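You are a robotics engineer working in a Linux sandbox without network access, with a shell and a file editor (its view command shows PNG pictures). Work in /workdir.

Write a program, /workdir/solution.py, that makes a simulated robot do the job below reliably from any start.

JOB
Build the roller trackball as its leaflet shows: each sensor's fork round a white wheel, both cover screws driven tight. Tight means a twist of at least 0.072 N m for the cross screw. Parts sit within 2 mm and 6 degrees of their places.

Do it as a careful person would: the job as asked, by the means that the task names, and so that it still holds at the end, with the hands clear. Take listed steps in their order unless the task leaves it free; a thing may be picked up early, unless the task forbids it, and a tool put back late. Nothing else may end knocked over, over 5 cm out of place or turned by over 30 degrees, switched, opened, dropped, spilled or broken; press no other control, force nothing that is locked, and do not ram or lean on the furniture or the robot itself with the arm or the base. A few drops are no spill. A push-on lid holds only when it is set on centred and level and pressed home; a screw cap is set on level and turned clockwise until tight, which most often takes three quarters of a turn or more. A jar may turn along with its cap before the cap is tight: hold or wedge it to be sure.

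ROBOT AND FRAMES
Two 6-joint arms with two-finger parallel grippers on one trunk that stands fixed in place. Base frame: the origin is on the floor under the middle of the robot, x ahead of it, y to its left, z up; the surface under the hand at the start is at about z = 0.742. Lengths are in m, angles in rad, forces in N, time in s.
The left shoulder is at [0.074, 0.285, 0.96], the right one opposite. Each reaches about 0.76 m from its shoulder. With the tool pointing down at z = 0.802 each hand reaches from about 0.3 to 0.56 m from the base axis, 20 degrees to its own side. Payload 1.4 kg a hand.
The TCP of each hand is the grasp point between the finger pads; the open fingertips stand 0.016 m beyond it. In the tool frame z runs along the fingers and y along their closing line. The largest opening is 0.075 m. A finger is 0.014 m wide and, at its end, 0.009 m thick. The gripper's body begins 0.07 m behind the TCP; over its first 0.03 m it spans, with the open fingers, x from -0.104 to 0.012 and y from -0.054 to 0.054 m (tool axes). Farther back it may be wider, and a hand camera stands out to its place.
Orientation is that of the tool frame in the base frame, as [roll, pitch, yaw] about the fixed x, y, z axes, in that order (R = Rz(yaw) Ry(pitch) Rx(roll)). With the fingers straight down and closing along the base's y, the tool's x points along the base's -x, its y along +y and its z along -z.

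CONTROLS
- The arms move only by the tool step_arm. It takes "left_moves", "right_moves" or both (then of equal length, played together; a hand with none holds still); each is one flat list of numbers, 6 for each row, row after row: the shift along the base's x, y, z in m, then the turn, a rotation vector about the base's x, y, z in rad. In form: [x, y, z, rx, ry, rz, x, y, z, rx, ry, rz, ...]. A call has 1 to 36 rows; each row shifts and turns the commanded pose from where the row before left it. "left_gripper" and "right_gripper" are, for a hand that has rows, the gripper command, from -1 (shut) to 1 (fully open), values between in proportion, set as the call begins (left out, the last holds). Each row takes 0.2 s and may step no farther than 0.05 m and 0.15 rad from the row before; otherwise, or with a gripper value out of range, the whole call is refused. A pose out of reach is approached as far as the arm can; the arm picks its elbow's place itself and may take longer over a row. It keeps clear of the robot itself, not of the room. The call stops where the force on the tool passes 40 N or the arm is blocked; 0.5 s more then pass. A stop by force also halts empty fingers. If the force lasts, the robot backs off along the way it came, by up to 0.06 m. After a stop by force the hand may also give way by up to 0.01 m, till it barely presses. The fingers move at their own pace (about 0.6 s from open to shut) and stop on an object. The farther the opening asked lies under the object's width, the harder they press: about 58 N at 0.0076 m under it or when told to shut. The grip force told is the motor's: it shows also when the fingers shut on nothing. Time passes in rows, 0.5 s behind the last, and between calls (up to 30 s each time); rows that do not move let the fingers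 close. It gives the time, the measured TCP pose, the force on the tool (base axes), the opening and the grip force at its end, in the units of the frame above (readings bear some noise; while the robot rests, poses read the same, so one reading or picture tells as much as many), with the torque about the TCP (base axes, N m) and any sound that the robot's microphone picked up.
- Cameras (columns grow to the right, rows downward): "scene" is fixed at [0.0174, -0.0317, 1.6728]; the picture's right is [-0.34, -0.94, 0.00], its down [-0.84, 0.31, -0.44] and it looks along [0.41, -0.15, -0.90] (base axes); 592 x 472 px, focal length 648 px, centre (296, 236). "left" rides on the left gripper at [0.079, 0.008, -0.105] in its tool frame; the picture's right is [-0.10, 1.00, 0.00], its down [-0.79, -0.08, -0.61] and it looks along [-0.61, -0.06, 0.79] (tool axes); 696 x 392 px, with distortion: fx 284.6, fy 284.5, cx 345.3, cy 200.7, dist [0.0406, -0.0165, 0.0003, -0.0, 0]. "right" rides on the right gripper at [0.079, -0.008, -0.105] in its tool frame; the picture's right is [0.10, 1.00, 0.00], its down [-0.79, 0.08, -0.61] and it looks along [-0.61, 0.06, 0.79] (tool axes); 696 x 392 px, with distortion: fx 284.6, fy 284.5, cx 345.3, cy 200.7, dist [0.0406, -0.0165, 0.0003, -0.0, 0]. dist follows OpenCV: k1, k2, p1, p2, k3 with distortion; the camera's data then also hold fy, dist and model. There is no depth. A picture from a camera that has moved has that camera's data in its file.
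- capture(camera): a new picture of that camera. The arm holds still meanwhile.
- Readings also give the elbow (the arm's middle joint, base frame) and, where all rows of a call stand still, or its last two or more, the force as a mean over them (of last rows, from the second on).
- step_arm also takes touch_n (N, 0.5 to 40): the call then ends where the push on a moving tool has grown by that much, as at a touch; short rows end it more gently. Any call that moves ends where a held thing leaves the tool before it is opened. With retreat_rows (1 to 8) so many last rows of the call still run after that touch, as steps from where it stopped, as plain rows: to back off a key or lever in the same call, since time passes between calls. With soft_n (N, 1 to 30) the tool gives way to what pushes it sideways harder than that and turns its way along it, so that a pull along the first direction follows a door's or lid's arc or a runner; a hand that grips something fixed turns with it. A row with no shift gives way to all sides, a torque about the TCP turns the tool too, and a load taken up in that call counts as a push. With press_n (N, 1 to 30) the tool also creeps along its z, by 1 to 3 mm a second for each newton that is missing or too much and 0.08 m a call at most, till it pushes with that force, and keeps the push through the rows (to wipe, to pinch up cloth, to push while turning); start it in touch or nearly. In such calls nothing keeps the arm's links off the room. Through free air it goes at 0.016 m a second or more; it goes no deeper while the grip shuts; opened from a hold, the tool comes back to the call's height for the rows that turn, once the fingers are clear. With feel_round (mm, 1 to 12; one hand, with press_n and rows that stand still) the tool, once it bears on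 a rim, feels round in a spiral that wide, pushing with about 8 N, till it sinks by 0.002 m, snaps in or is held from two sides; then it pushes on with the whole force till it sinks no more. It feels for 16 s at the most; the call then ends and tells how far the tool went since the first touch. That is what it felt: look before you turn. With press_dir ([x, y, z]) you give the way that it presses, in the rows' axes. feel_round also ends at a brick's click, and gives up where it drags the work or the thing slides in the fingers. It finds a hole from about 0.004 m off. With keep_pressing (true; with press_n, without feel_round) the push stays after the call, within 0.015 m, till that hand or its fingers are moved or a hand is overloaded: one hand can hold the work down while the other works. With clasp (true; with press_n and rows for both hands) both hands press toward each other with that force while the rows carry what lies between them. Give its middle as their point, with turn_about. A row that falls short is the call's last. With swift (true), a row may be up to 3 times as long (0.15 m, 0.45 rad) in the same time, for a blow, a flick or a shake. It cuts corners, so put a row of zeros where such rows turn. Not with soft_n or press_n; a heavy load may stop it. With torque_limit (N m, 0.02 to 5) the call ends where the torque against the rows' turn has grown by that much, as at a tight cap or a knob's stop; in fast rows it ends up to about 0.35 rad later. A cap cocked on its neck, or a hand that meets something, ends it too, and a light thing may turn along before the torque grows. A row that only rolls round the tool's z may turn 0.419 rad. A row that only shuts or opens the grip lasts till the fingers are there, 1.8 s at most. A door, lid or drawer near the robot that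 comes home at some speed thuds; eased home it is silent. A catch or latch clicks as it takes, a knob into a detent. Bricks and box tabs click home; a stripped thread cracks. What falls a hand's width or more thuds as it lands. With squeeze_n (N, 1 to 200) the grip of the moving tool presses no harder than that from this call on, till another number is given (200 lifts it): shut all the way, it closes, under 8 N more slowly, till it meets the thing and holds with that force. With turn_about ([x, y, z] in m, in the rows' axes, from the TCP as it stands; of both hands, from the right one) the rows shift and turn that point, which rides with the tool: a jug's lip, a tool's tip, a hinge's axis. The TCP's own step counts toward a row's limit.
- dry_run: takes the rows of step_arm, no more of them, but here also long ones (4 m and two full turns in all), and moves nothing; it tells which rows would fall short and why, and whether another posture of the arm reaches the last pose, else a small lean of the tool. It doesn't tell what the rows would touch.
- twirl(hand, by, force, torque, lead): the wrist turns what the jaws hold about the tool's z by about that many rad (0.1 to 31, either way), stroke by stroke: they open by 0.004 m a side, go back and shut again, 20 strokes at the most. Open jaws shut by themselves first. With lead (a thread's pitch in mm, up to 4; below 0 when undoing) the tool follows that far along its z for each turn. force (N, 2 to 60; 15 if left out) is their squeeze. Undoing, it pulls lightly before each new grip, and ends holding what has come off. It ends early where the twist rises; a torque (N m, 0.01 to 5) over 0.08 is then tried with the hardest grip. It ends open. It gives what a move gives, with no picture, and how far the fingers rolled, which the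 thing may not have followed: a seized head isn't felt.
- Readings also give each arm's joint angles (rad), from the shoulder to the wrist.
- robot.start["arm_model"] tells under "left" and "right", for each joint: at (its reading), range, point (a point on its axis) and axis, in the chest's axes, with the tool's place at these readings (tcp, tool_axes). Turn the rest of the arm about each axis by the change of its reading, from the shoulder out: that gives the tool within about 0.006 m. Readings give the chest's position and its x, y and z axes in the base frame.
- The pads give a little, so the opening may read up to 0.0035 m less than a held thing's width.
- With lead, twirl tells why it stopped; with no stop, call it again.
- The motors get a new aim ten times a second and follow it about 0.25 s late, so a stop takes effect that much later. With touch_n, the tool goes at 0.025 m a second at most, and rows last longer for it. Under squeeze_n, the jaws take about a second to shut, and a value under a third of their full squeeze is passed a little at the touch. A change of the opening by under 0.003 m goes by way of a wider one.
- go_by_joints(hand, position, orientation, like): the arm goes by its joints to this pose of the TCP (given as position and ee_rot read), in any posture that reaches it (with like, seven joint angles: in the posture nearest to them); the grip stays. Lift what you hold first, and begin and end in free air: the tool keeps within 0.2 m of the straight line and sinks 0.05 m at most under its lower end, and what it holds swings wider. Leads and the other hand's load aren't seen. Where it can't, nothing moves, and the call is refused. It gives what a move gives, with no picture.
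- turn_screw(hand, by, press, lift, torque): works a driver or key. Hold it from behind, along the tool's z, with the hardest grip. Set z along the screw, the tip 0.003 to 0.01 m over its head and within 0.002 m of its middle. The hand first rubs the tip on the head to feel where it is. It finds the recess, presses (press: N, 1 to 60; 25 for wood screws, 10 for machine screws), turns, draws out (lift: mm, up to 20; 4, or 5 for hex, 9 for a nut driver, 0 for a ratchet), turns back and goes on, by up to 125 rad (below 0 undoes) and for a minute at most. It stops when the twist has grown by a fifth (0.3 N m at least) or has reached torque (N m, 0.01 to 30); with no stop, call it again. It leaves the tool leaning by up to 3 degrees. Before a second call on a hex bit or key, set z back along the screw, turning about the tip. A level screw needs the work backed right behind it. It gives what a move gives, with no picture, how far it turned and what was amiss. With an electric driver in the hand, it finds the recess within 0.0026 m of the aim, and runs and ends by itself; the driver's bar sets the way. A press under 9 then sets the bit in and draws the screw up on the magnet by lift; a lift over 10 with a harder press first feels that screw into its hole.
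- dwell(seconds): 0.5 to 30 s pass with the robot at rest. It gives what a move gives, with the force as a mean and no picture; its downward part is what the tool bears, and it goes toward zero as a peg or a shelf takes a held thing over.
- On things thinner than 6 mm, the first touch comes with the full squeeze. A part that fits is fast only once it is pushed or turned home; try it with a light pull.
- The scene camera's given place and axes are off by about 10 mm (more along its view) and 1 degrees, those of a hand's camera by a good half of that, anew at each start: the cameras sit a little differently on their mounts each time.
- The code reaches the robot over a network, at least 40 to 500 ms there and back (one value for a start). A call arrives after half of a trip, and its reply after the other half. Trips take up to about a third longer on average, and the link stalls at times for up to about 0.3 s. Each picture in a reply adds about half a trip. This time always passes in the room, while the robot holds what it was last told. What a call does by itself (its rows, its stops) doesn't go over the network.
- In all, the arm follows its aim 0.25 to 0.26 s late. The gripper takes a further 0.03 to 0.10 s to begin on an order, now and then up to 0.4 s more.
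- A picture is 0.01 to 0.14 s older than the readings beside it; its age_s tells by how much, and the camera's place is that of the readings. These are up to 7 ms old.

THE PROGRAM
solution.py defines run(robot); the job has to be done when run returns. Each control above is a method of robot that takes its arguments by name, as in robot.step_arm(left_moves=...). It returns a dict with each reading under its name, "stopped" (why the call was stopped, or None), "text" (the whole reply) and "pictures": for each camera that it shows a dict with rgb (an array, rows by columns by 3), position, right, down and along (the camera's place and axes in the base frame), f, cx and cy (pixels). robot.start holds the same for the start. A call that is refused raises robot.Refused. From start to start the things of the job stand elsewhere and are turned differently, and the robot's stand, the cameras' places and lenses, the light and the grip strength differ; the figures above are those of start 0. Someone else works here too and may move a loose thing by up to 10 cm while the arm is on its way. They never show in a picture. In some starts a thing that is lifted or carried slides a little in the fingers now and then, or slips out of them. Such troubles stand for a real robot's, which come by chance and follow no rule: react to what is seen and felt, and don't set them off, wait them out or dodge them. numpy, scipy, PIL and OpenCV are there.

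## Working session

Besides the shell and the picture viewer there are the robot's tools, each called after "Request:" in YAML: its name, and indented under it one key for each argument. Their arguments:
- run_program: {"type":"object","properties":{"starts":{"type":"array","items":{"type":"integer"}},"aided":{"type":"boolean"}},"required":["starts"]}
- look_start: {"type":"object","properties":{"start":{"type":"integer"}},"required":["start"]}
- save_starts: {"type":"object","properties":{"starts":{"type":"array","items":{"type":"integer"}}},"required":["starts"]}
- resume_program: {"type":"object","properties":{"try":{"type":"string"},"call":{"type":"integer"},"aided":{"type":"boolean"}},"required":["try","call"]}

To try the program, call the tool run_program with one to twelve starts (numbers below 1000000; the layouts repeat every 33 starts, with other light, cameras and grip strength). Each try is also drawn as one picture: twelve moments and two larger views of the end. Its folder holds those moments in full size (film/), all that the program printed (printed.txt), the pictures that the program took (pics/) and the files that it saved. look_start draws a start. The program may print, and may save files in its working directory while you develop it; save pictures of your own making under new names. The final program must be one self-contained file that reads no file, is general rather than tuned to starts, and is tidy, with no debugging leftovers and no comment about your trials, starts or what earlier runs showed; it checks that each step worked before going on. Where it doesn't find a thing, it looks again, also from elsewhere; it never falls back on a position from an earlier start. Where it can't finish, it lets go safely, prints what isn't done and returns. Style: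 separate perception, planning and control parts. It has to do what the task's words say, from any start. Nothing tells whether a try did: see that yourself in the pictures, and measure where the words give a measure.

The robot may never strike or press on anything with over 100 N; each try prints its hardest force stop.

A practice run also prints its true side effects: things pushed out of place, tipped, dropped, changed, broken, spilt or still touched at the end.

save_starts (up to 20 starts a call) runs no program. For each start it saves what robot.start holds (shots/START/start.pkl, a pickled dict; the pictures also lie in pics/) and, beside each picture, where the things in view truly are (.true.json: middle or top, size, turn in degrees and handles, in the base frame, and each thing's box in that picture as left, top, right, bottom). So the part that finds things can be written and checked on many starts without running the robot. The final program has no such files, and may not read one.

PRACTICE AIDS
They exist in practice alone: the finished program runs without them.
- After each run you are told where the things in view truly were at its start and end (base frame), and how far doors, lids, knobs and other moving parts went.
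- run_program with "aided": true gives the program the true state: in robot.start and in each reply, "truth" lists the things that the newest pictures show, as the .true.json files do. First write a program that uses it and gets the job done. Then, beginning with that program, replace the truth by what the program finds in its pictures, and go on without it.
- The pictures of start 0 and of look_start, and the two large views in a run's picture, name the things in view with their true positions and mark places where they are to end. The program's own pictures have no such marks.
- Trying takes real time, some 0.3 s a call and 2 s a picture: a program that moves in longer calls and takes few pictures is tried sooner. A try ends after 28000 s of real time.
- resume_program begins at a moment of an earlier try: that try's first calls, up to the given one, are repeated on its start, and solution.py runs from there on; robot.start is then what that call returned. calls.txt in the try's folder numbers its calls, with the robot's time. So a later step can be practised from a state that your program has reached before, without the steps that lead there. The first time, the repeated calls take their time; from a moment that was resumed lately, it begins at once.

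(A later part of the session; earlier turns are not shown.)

View /workdir/tmp/v.png

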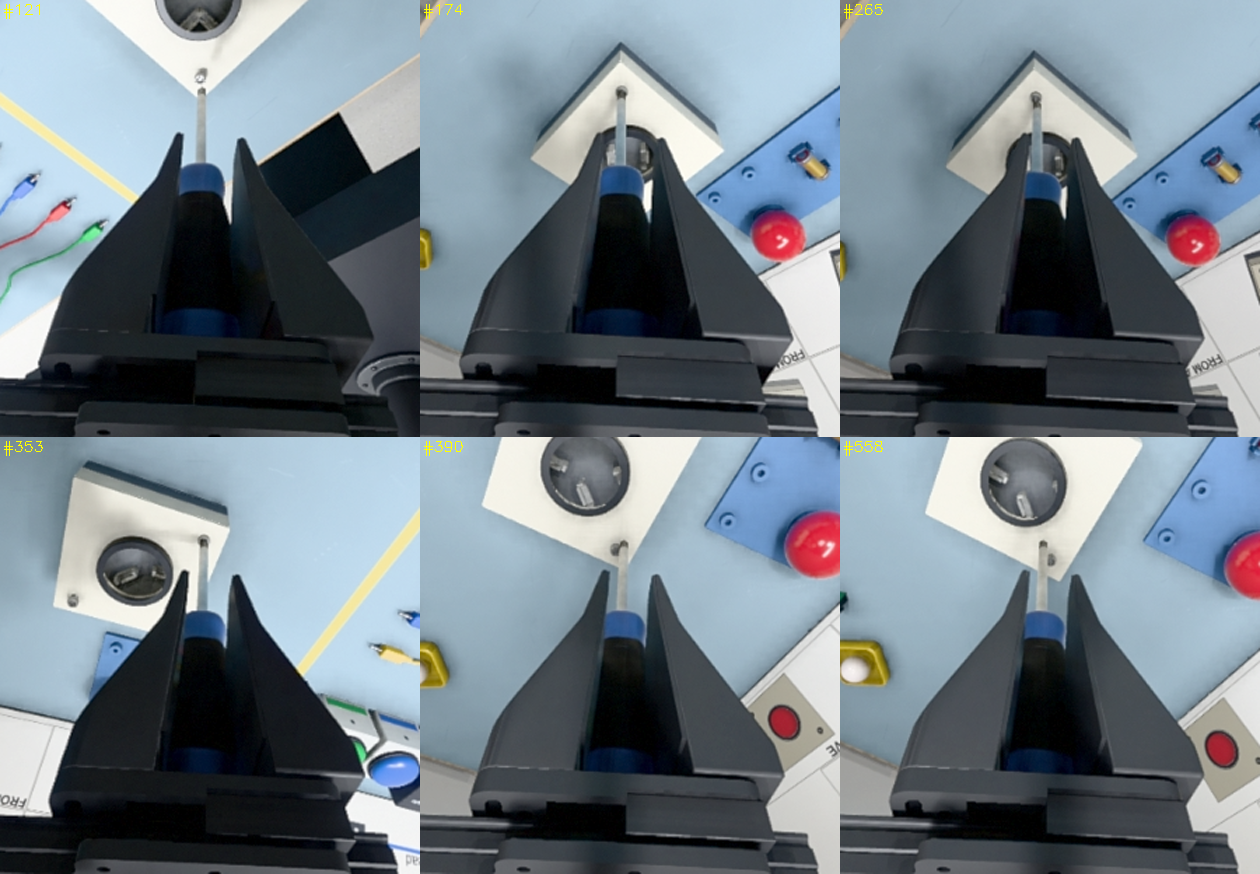

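```bash
cd /workdir && wc -l src/* dev/*
```

```text
    209 src/a_geometry.py
    125 src/b_shapes.py
     86 src/c_chain.py
    181 src/d_match.py
    221 src/e_world.py
    160 src/f_search.py
    131 src/g_survey.py
    264 src/h_plan.py
    196 src/i_arm.py
    203 src/j_handle.py
    139 src/k_job.py
      0 dev/__pycache__
      3 dev/build.sh
     76 dev/cal_f.py
     23 dev/cal_h.py
     47 dev/cal_r.py
     57 dev/cal_s.py
     17 dev/data.py
      7 dev/ed.py
     82 dev/ex.py
     16 dev/fric.py
     95 dev/harness.py
     44 dev/kin.py
     23 dev/kinerr.py
     22 dev/layout.py
     25 dev/lib.py
     71 dev/models.py
     27 dev/showfit.py
      8 dev/trailer.py
   2558 totalwc: dev/__pycache__: Is a directory
```

```bash
cd /workdir && cat src/i_arm.py
```

```text
# ======================================================================================
# Control
# ======================================================================================

def eased(count):
    """Shares of a way, from just after its start to its end, that begin and end gently."""
    return (1 - np.cos(np.pi * np.arange(1, count + 1) / count)) / 2


class Arm:
    """Moves one soft arm: it leads each joint by its friction, and learns that friction as it goes."""

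    STIFFNESS = np.array([80, 80, 80, 10, 10, 10])
    BANDS = np.array([9, 26.5, 16, 13.5, 15, 12.3]) * 1e-3
    CENTRES = np.array([0, -4, -2.5, -2, 0, 0]) * 1e-3
    SCATTER = np.array([2.0, 3.0, 3.5, 3.0, 2.0, 2.0]) * 1e-3
    WEIGHTS = {HOUSING: 6.9, COVER: 1.5}

    def __init__(self, robot, world, name):
        self.robot, self.world, self.name = robot, world, name
        self.hand, self.chain = world.hands[name], world.hands[name].chain
        self.command = self.chain.tool_at(self.hand.read)
        self.adrift = False
        self.friction = np.c_[self.CENTRES, self.BANDS]
        self.friction_spread = np.array([np.diag([3e-3, 0.2 * band]) ** 2 for band in self.BANDS])

    def call(self, control, **arguments):
        """Runs one of the robot's controls and takes in its readings."""
        reply = getattr(self.robot, control)(**arguments)
        for hand in self.world.hands.values():
            hand.note(reply)
        return reply

    def held(self):
        return next((thing for thing in self.world.things.values() if thing.carrier is self.hand), None)

    def let_drift(self):
        """Notes that the robot has moved the commanded pose by itself."""
        self.command, self.adrift = self.chain.tool_at(self.hand.read), True

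    def send(self, commands, **options):
        """Commands a row of joint readings, as steps of the tool."""
        rows = []
        for goal in self.chain.tool_at(np.clip(commands, *self.chain.limits.T)):
            gap = gap_between(self.command, goal)
            count = int(max(np.linalg.norm(gap[:3]) / 0.049, np.linalg.norm(gap[3:]) / 0.147)) + 1
            rows += [gap / count] * count
            self.command = goal
        for first in range(0, len(rows), 36):
            reply = self.call("step_arm", **{self.name + "_moves": np.concatenate(rows[first:first + 36]).tolist()}, **options)
            reason = reply["stopped"] or next((key for key in reply if "out of reach" in key), None)
            if reason:
                self.let_drift()
                raise Trouble(reason)

    def lead(self, path):
        """For a path of true joint angles: the commands, and at its end the readings, ways of moving and slack command."""
        at, reads = self.hand.read, self.hand.read_of(np.array(path))
        ways, commands = np.zeros(6), []
        for read, load, (centre, band) in zip(reads, self.bearing(reads), self.friction.T + self.loaded(reads)):
            moving = np.abs(read - at) > 4e-4
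            ways, at = np.where(moving, np.sign(read - at), ways), np.where(moving, read, at)
            commands.append(at + centre + load + ways * band)
        return commands, at, ways, at + centre

    def pressing(self, force, point=np.zeros(3)):
        """The lead that makes a point of the tool press down with a force."""
        tool, points, axes = self.chain.forward(self.hand.joints())
        return -force * np.cross(axes, apply(tool, point) - points)[:, 2] / self.STIFFNESS

    def follow(self, path, push=0.0, opening=None):
        """Takes the joints along a path of true angles, pushes down at its end, and leaves them slack."""
        commands, at, ways, slack = self.lead(path)
        load = self.bearing(at[None])[0]
        if push:
            commands += [commands[-1] + share * (self.pressing(push) - load) for share in (0.5, 1)]
        self.send(commands + [commands[-1]] * 2 + [slack if push else slack + load], **self.jaws(opening))
        if not push and not self.adrift:
            self.learn(ways, at - self.hand.read)

    def bearing(self, reads):
        """The lead that each joint needs to bear the weight of the held thing."""
        if self.held() is None:
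            return np.zeros_like(reads)
        tools, points, axes = self.chain.forward(reads)
        middles = apply(tools, self.held().frame[None, :3, 3])
        return self.WEIGHTS.get(self.held().shape, 0) * np.cross(axes, middles - points)[..., 2] / self.STIFFNESS

    def loaded(self, reads):
        """How the arm's weight shifts and widens the friction of the shoulder and the elbow."""
        tools, points, axes = self.chain.forward(reads)
        masses = np.stack([points[:, 2], points[:, 3], tools[:, :3] @ [-0.03, 0, -0.1, 1]], 1)
        loads = np.zeros((len(reads), 1, 6))
        for joint, usual in ((1, 0.8), (2, 0.4)):
            loads[:, 0, joint] = np.abs(np.cross(axes[:, joint, None], masses - points[:, joint, None])[..., 2] @ [1, 0.8, 1]) - usual
        return loads * [[-6e-3], [26e-3]]

    def learn(self, ways, lags):
        for joint in np.flatnonzero(ways):
            slope = np.array([1, ways[joint]])
            spread = self.friction_spread[joint] + np.diag([1.0e-3, 0.5e-3]) ** 2
            gain = spread @ slope / (slope @ spread @ slope + self.SCATTER[joint] ** 2)
            self.friction[joint] += gain * np.clip(lags[joint], -8e-3, 8e-3)
            self.friction_spread[joint] = spread - np.outer(gain, slope @ spread)
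        usual, leeway = np.c_[self.CENTRES, self.BANDS], np.c_[2 * self.SCATTER, 0.4 * self.BANDS]
        self.friction = np.clip(self.friction, usual - leeway, usual + leeway)

    def jaws(self, opening):
        return {} if opening is None else {self.name + "_gripper": float(np.clip(opening / 0.0375 - 1, -1, 1))}

    def set_jaws(self, opening, **options):
        self.send([self.chain.solve(self.command)] * 2, **self.jaws(opening), **options)

    def grasp(self, grip):
        """Shuts the jaws; they open again unless they meet the width of the grip."""
        self.set_jaws(0, squeeze_n=200)
        if -7.5 * MM < self.hand.opening - grip.width < 4 * MM:
            return True
        self.set_jaws(grip.opening)
        return False

    def swing(self, stations, opening=None):
        """Moves by the joints through some stations."""
        stations = np.array([self.hand.joints(), *stations])
        places = self.chain.tool_at(stations)[:, :3, 3]
        rows = np.maximum(np.linalg.norm(np.diff(places, axis=0), axis=1) / 0.026,
                          np.abs(np.diff(stations, axis=0)).max(1) / 0.085) + 0.1
        marks = np.r_[0, np.cumsum(rows)]
        shares = eased(int(marks[-1]) + 3) * marks[-1]
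        self.follow(np.array([np.interp(shares, marks, column) for column in stations.T]).T, opening=opening)

    def line(self, goals, pace, start=None):
        """Joint angles along straight lines through some poses of the tool."""
        poses = [self.hand.where() if start is None else start]
        for goal in goals:
            gap = gap_between(poses[-1], goal)
            count = int(max(np.linalg.norm(gap[:3]) / pace, np.linalg.norm(gap[3:]) / (8 * pace))) + 2
            poses += [moved_by(poses[-1], gap * share) for share in eased(count)]
        path = self.chain.solve(np.array(poses[1:]))
        if self.chain.leeway(self.hand.read_of(path)).min() < -0.02:
            raise Trouble(f"the {self.name} hand cannot reach that far")
        return list(path)

    def slide(self, *goals, pace=6 * MM, push=0.0):
        self.follow(self.line(goals, pace), push)

    def rise(self, height, pace=6 * MM):
        self.slide(shift(z=height) @ self.hand.where(), pace=pace)

    def resync(self):
        """Makes the commanded pose known again; the hand has to be in free air."""
        tool = self.chain.tool_at(self.hand.read)
        self.call("go_by_joints", hand=self.name, position=tool[:3, 3].tolist(),
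                  orientation=Rotation.from_matrix(tool[:3, :3]).as_euler("xyz").tolist())
        self.command, self.adrift = tool, False
        self.set_jaws(None)

    def misfit(self, goal, point, size):
        """The weighted error at a point of the tool, and how each joint changes it."""
        tool, weights = self.hand.where(), np.array([1, 1, 1, 0.6 * size, 0.6 * size, size])
        slopes = adjoint(pose(-tool[:3, :3] @ point)) @ self.chain.jacobian(self.hand.joints())
        return weights * gap_between(tool @ pose(point), goal @ pose(point)), weights[:, None] * slopes

    def trim(self, goal, point, size, tolerance, landing=False):
        """Works off a small error with as few joints as will do; for a landing the shoulder is left to finish it."""
        for patience in np.linspace(1, 2.4, 12):
            error, slopes = self.misfit(goal, point, size)
            if landing:
                aside = np.eye(6) - np.outer(unit(slopes[:, 1]), unit(slopes[:, 1]))
                error, slopes = aside @ error, aside @ slopes
            if np.linalg.norm(error) < tolerance * patience:
                return
            steps = [np.linalg.lstsq(slopes * used, error, rcond=1e-3)[0]
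                     for used in itertools.product((0, 1), (0,) if landing else (0, 1), *[(0, 1)] * 4) if any(used)]
            scatter = (0.6 * self.SCATTER * np.linalg.norm(slopes, axis=0)) ** 2
            step = min(steps, key=lambda step: np.sum((error - slopes @ step) ** 2) + scatter @ (np.abs(step) > 1e-9)
                       + (8 * MM) ** 2 * step @ step)
            self.follow([self.hand.joints() + step])

    def poised(self, goal, height):
        """The pose from which the shoulder alone brings the tool down by a height to a goal."""
        joints = self.chain.solve(goal)
        joints[1] += height / self.chain.jacobian(joints)[2, 1]
        return self.chain.tool_at(joints)

    def land(self, goal, point, depth, push):
        """Lowers the tool by the shoulder alone to the height of a goal, then straight on by a depth."""
        error, slopes = self.misfit(goal, point, 0)
        path = [self.hand.joints() + np.eye(6)[1] * share * error[2] / slopes[2, 1] for share in eased(5)]
        rim = self.chain.tool_at(path[-1])
        self.follow(path + [path[-1]] + self.line([shift(z=-depth) @ rim], 1.5 * MM, rim), push)

    def view(self):
        return View(self.hand, Picture(self.robot.capture(camera=self.name)["pictures"][self.name], self.hand.gain))
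```

```bash
cd /workdir && cat src/j_handle.py src/k_job.py
```

```text
class Missing(Trouble):
    """A thing is not where it was believed to be."""

    def __init__(self, thing):
        super().__init__(f"the {thing.name} is not where it was expected")
        thing.lost = True


class Handler:
    """The skills that the steps of the job are made of: looking, taking, fitting and laying down."""

    OUTLOOKS = dict(right=[(0.25, -0.34, 0.97, 0, -14), (0.33, -0.34, 0.97, 0, 0), (0.41, -0.34, 0.97, 0, 17),
                           (0.41, -0.13, 0.97, 0, 17), (0.33, -0.13, 0.96, 0, 0), (0.25, -0.13, 0.97, 0, -14)],
                    left=[(0.25, 0.12, 0.97, 0, -14), (0.33, 0.12, 0.96, 0, 0), (0.41, 0.12, 0.97, 0, 17)])
    PARKS = dict(left=tool_down(0.25, 0.42, 0.98, 20), right=tool_down(0.25, -0.45, 0.98, -20))
    MEETING = flat(0.40, 0.07, 60 * DEG, 0.9) @ turn(y=25 * DEG) @ turn(x=-20 * DEG)
    RUN_UPS = dict(left=0.06, right=0.1)
    OFFERED = np.array([4 * MM, 4 * MM, 4 * MM, 1 * DEG, 1.5 * DEG, 1.5 * DEG])
    IN_JAWS = np.array([0.6 * MM, 0.15 * MM, 0.6 * MM, 0.4 * DEG, 0.6 * DEG, 0.4 * DEG])
    SLIPPED = np.array([3 * MM, 0.3 * MM, 3 * MM, 1 * DEG, 5 * DEG, 1 * DEG])
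    COCKED = np.array([0.6 * MM, 0.3 * MM, 0.6 * MM, 10 * DEG, 4 * DEG, 0.4 * DEG])
    IN_SEAT = np.array([1.2 * MM, 1.2 * MM, 1.0 * MM, 1.5 * DEG, 1.5 * DEG, 2 * DEG])

    def __init__(self, robot):
        self.world = World(robot.start)
        self.things = self.world.things
        self.survey = Survey(self.world)
        self.planner = Planner(self.world, self.survey)
        self.arms = {name: Arm(robot, self.world, name) for name in HANDS}

    def travel(self, arm, goal, opening=None):
        """Takes a hand to a pose by a clear way."""
        if arm.adrift:
            arm.swing([self.planner.lifted(arm.hand, arm.hand.joints(), 0.05)])
            arm.resync()
        arm.swing(self.planner.way(arm.hand, arm.chain.solve(goal)), opening)

    def park(self, arm):
        if np.linalg.norm(gap_between(arm.hand.where(), self.PARKS[arm.name])[:3]) > 0.04:
            self.travel(arm, self.PARKS[arm.name], None if arm.held() else 0.075)

    def use(self, hand):
        """The arm of a hand, once the other arm is out of its way."""
        self.park(next(arm for arm in self.arms.values() if arm.hand is not hand))
        return self.arms[hand.name]

    def look_around(self):
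        """Surveys the table with both hand cameras; returns the names of the large things not seen."""
        views = []
        for name, outlooks in self.OUTLOOKS.items():
            arm = self.use(self.world.hands[name])
            for outlook in outlooks:
                goal = arm.chain.tool_at(arm.hand.true_of(arm.chain.solve(tool_down(*outlook))))
                self.travel(arm, goal, None if arm.held() else 0.075)
                views.append(arm.view())
        return self.survey.take_in(views)

    def look(self, arm, wanted=None):
        """Takes a picture and learns from the things on the table that it shows; one of them has to show."""
        view = arm.view()
        self.world.age(view)
        lying = [thing for thing in self.things.values() if thing.carrier is None and not thing.lost]
        for thing in sorted(lying, key=lambda thing: thing is wanted):
            if thing is wanted:
                if not self.world.observe(view, thing, least=0.4):
                    raise Missing(thing)
            elif thing in self.survey.wanted and view.shows(apply(thing.where(), thing.shape.points)).mean() > 0.45:
                self.world.observe(view, thing, least=0.53)
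        return view

    def locate(self, arm, thing):
        """Looks at a thing that lies on the table or on another thing; a glinting screw is placed by what bears it."""
        view = self.look(arm, thing.root())
        if thing.carrier and thing.shape is not SCREW and not self.world.inspect(view, thing, self.IN_SEAT):
            raise Missing(thing)

    def check_held(self, view, thing, fresh=False):
        """Measures how a thing sits in the jaws; once that is known, only a clear slip changes the belief."""
        pivot, believed = inverse(thing.frame) @ spot(0, 0, 11), inverse(view.camera()) @ thing.where()

        def match(spread, start=None):
            return self.world.match(view, thing, adjoint(pivot) @ np.diag(spread ** 2) @ adjoint(pivot).T, start)

        if thing.shape is SCREW:
            fit = max((match(self.COCKED, believed @ pivot @ turn(x=sideways * DEG, y=forward * DEG) @ inverse(pivot))
                       for sideways in (0, -6, 6, -12, 12, -18, 18) for forward in (0, -10, 10)), key=lambda fit: fit.count)
        else:
            near, far = match(self.IN_JAWS), match(self.SLIPPED)
            fit = far if far.count > 1.35 * near.count and far.share > 0.5 else near
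        if fit.share < 0.3:
            raise Trouble(f"the {thing.name} does not sit in the hand as expected")
        step = step_of(inverse(believed) @ fit.frame)
        if fresh or step @ fit.information @ step > 80:
            thing.frame = thing.frame @ nudge(step)

    def take(self, hand, thing, grip, lift=Planner.HOVER):
        """Picks a thing up, and checks that it is in the hand."""
        arm = self.use(hand)
        if thing.carrier is None:
            self.world.loosen(thing, [1 * MM, 1 * MM, 0, 0, 0, 0.5 * DEG])
        self.travel(arm, shift(z=Planner.HOVER) @ thing.where() @ grip.frame, grip.opening)
        self.locate(arm, thing)
        arm.slide(shift(z=14 * MM) @ thing.where() @ grip.frame, thing.where() @ grip.frame)
        self.locate(arm, thing)
        arm.trim(thing.where() @ grip.frame, np.array([0, 0, 11 * MM]), 20 * MM, 0.35 * MM if thing.shape is SCREW else 0.6 * MM)
        base = thing.root()
        if not arm.grasp(grip):
            arm.rise(Planner.HOVER)
            raise Trouble(f"the jaws did not close on the {thing.name} as expected")
        thing.hold(hand, grip, thing.where())
        if base is not thing:
            self.world.loosen(base, [1 * MM, 1 * MM, 0, 0, 0, 0.5 * DEG])
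        arm.slide(shift(z=8 * MM) @ hand.where(), shift(z=lift) @ hand.where())
        if thing.shape is not SCREW:
            self.check_held(arm.view(), thing, fresh=True)

    def release(self, arm, thing, carrier):
        """Opens the jaws and lifts the hand off a thing."""
        arm.set_jaws(thing.grip.opening)
        if carrier is None:
            thing.frame, thing.carrier = levelled(thing.where(), LYING_DRIVER if thing.shape is DRIVER else np.eye(4)), None
            self.world.set_down(thing, 2 * MM)
        else:
            thing.hand_over(carrier)
        arm.slide(shift(z=14 * MM) @ arm.hand.where(), shift(z=Planner.HOVER) @ arm.hand.where())

    def lay_down(self, thing, place):
        """Sets a held thing down on the table, and looks where it has come to lie."""
        arm = self.use(thing.carrier)
        self.travel(arm, shift(z=0.05 if thing.shape is HOUSING else Planner.HOVER) @ place @ inverse(thing.frame))
        self.check_held(self.look(arm), thing)
        goal = place @ inverse(thing.frame)
        arm.slide(shift(z=4 * MM) @ goal)
        arm.slide(shift(z=-1 * MM) @ goal, pace=1.5 * MM, push=1.0)
        self.release(arm, thing, None)
        self.locate(arm, thing)

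    def insert(self, thing, seat, entry, lift, push):
        """Lowers a held part into its seat in the housing; it meets the seat's rim at a height over it."""
        arm, housing = self.use(thing.carrier), self.things["housing"]
        size = np.ptp(thing.shape.corners, axis=0)[:2].max() / 2

        def goal(height):
            return shift(z=height) @ housing.where() @ seat @ inverse(thing.frame)

        def above_seat():
            return (inverse(housing.where() @ seat) @ thing.where())[2, 3]

        # Close over the seat the cover hides the housing, and a screw is lost against its hole.
        from_above = thing.shape in (COVER, SCREW)
        self.travel(arm, goal(lift))
        depth = min(entry + 0.5 * MM, 4.5 * MM)
        for attempt in range(7):
            self.check_held(self.look(arm, housing), thing, fresh=thing.shape is SCREW)
            tip = apply(thing.frame, [0, 0, thing.shape.corners[:, 2].min()])
            aside = spot(*(0.6 * np.sqrt(attempt) * np.array([np.cos(2.4 * attempt), np.sin(2.4 * attempt)])), 0)
            arm.slide(*[goal(entry + 8 * MM)][:from_above or attempt == 0], arm.poised(aside @ goal(entry), 3.5 * MM))
            view = self.look(arm, None if thing.shape is COVER else housing)
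            if thing.shape is not SCREW:
                self.check_held(view, thing)
            arm.trim(aside @ goal(entry), tip, size, 0.35 * MM, landing=True)
            arm.land(aside @ goal(entry), tip, depth, 1.0)
            self.world.loosen(housing, [0.7 * MM, 0.7 * MM, 0, 0, 0, 0.5 * DEG])
            if above_seat() < max(entry - 0.45 * depth, 1.8 * MM):
                arm.slide(shift(z=-above_seat() - 1 * MM) @ arm.hand.where(), pace=2 * MM, push=push)
                if above_seat() < max(0.25 * entry, 1.6 * MM):
                    self.release(arm, thing, housing)
                    thing.frame = seat
                    return
            arm.rise((lift if from_above else entry + 5 * MM) - above_seat())
        arm.rise(lift - above_seat())
        raise Trouble(f"the {thing.name} does not go into its seat")

    def pass_over(self, thing, grip):
        """Hands a thing from one hand to the other in the air."""
        giver = self.use(thing.carrier)
        taker = next(arm for arm in self.arms.values() if arm is not giver)
        self.travel(giver, self.MEETING @ inverse(thing.frame))
        self.check_held(giver.view(), thing)
        offered = Thing(thing.name, thing.shape, thing.where())
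        self.world.enrol(offered, self.OFFERED)

        def approach(distance):
            return offered.where() @ grip.frame @ shift(z=-distance)

        self.travel(taker, approach(self.RUN_UPS[taker.name]), grip.opening)
        for distance in (0.45 * self.RUN_UPS[taker.name], 0, None):
            view = taker.view()
            self.world.age(view)
            if not self.world.observe(view, offered, least=0.35):
                taker.slide(approach(self.RUN_UPS[taker.name]))
                raise Trouble(f"the {taker.name} hand does not see the {thing.name} where it is offered")
            if distance is not None:
                taker.slide(approach(distance + 8 * MM), approach(distance))
        taker.trim(approach(0), np.zeros(3), 60 * MM, 1 * MM)
        if not taker.grasp(grip):
            taker.slide(approach(self.RUN_UPS[taker.name]))
            raise Trouble(f"the jaws did not close on the {thing.name} as expected")
        giver.set_jaws(thing.grip.opening)
        thing.hold(taker.hand, grip, offered.where())
        giver.slide(giver.hand.where() @ shift(z=-self.RUN_UPS[giver.name]))
        self.park(giver)
        self.check_held(taker.view(), thing, fresh=True)
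class Job(Handler):
    """The steps of the leaflet."""

    # For each kind of part: the height over its seat at which it meets the rim, and the height it comes from.
    ENTRIES = {ENCODER: (3.2 * MM, 0.03), IDLER: (3.2 * MM, 0.03), SENSOR: (10.4 * MM, 0.035), BALL: (1.5 * MM, 0.045),
               COVER: (3.2 * MM, 0.055), SCREW: (10.8 * MM, 0.04)}

    def steps(self):
        return [("find the parts", self.find_parts),
                ("place the housing", self.place_housing),
                ("fit the encoder rollers", lambda: self.fit_all("encoder roller", ENCODER_SEATS)),
                ("fit the idler roller", lambda: self.fit_all("idler roller", [IDLER_SEAT])),
                ("fit the sensors", lambda: self.fit_all("sensor", SENSOR_SEATS)),
                ("set the ball in", lambda: self.fit_all("ball", [BALL_SEAT])),
                ("put the cover on", self.close),
                ("put the screws in", lambda: self.fit_all("screw", SCREW_SEATS)),
                ("take the screwdriver", self.fetch_driver)]

    def named(self, kind):
        return [thing for name, thing in self.things.items() if name.startswith(kind)]

    def find_parts(self):
        unseen = self.look_around()
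        if unseen:
            raise Trouble("cannot see the " + " and the ".join(unseen))
        rest = self.things["rest"]
        rest.shape = REST
        for name, shape, frame in zip(("encoder roller 1", "encoder roller 2", "idler roller", "screw 1", "screw 2"),
                                      (ENCODER, ENCODER, IDLER, SCREW, SCREW), ROLLER_RESTS + SCREW_RESTS):
            self.things.setdefault(name, Thing(name, shape, frame, rest))
        self.survey.chart()
        self.find_small(["ball"], BALL, self.survey.blobs(RED, 0.03, (1100, 3200)))
        self.find_small(["sensor 1", "sensor 2"], SENSOR, self.survey.blobs(GREEN, 0.022, (50, 800)))
        self.survey.chart()

    def find_small(self, names, shape, places):
        """Takes a close look at some places until the named things are found."""
        names = [name for name in names if name not in self.things]
        for place in places[:7]:
            if not names:
                return
            if any(np.linalg.norm((thing.where()[:3, 3] - place)[:2]) < 15 * MM for thing in self.things.values()):
                continue
            try:
                hand, tool = self.planner.vantage(place)
            except Trouble:
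                continue
            arm = self.use(hand)
            self.travel(arm, tool, 0.075)
            view = self.look(arm)
            fit = self.survey.identify(view, shape, place, [shift(z=0.03 * (shape is BALL))])
            if fit.share > 0.55:
                frame = view.camera() @ fit.frame
                thing = Thing(names.pop(0), shape, pose(frame[:3, 3]) if shape is BALL else levelled(frame))
                self.world.set_down(thing)
                self.world.observe(view, thing)
        if names:
            raise Trouble("cannot find the " + " and the ".join(names))

    def place_housing(self):
        """Turns and shifts the housing, where that brings its seats within easier reach."""
        housing = self.things["housing"]
        groups = [(self.named("encoder roller"), ENCODER_SEATS), (self.named("idler roller"), [IDLER_SEAT]),
                  (self.named("sensor"), SENSOR_SEATS)]
        for _ in range(3):
            poses, costs = self.planner.stations(housing, groups)
            cost, hand, grip, index = self.planner.transfer(housing, poses, costs, 0.05)
            if cost + 5 > costs[0]:
                return
            self.take(hand, housing, grip, 0.05)
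            self.lay_down(housing, poses[index])
            if costs[index] < costs.min() + 5:
                return

    def fit_all(self, kind, seats):
        while any(part.carrier is not self.things["housing"] for part in self.named(kind)):
            self.fit_one_of(kind, seats)

    def fit_one_of(self, kind, seats):
        """Brings one of the loose parts of a kind to one of the empty seats."""
        housing = self.things["housing"]
        parts = [part for part in self.named(kind) if part.carrier is not housing]
        seats = [seat for seat in seats if not any(
            part.carrier is housing and np.linalg.norm((part.frame - seat)[:3, 3]) < 8 * MM for part in self.named(kind))]
        entry, lift = self.ENTRIES[parts[0].shape]
        turns = np.array(symmetries_of(parts[0].shape))

        def plan(part, seat):
            return self.planner.transfer(part, housing.where() @ seat @ turns, lift=lift)

        costs = np.array([[min(plan(part, seat)[0], 30) for seat in seats] for part in parts])
        order = min(itertools.permutations(range(len(seats))), key=lambda order: costs[range(len(parts)), order].sum())
        first = min(range(len(parts)), key=lambda k: (not isinstance(parts[k].carrier, Hand), costs[k, order[k]]))
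        part, seat = parts[first], seats[order[first]]
        if part.shape is SENSOR and costs[first, order[first]] > 9:
            self.regrip(part, housing.where() @ seat)
        if not isinstance(part.carrier, Hand):
            _, hand, grip, _ = self.feasible(plan(part, seat), part)
            self.take(hand, part, grip)
        self.insert(part, seat @ turns[self.feasible(plan(part, seat), part)[3]], entry, lift, 4.0)
        self.locate(self.arms[self.nearest_hand(part)], part)

    def close(self):
        """Puts the cover on; from then on the housing and all that is in it count as one thing."""
        self.fit_all("cover", [COVER_SEAT])
        housing = self.things["housing"]
        self.survey.wanted.remove(self.things["cover"])
        for part in [part for part in self.things.values() if part.carrier is housing]:
            del self.things[part.name]
        housing.shape = CLOSED

    def fetch_driver(self):
        """The left hand picks the screwdriver up, and the right hand takes it over from behind."""
        driver = self.things["driver"]
        if driver.carrier is None:
            self.driver_place = driver.where()
            _, hand, grip, _ = self.feasible(self.planner.transfer(driver, [self.MEETING], lift=0, hands=["left"]), driver)
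            self.take(hand, driver, grip)
        if driver.carrier.name == "left":
            self.pass_over(driver, DRIVING_GRIP)

    def nearest_hand(self, thing):
        return min(HANDS, key=lambda name: np.linalg.norm((self.world.hands[name].where() - thing.where())[:3, 3]))

    @staticmethod
    def feasible(plan, thing):
        if not np.isfinite(plan[0]):
            raise Trouble(f"there is no room or reach to move the {thing.name}")
        return plan

    def regrip(self, part, seat):
        """Stands a part down where it can be taken by a grip that suits its seat."""
        poses, onward = self.planner.relay(part, seat)
        _, hand, grip, index = self.feasible(self.planner.transfer(part, poses, onward), part)
        if part.carrier is not hand:
            self.take(hand, part, grip)
        self.lay_down(part, poses[index])
```

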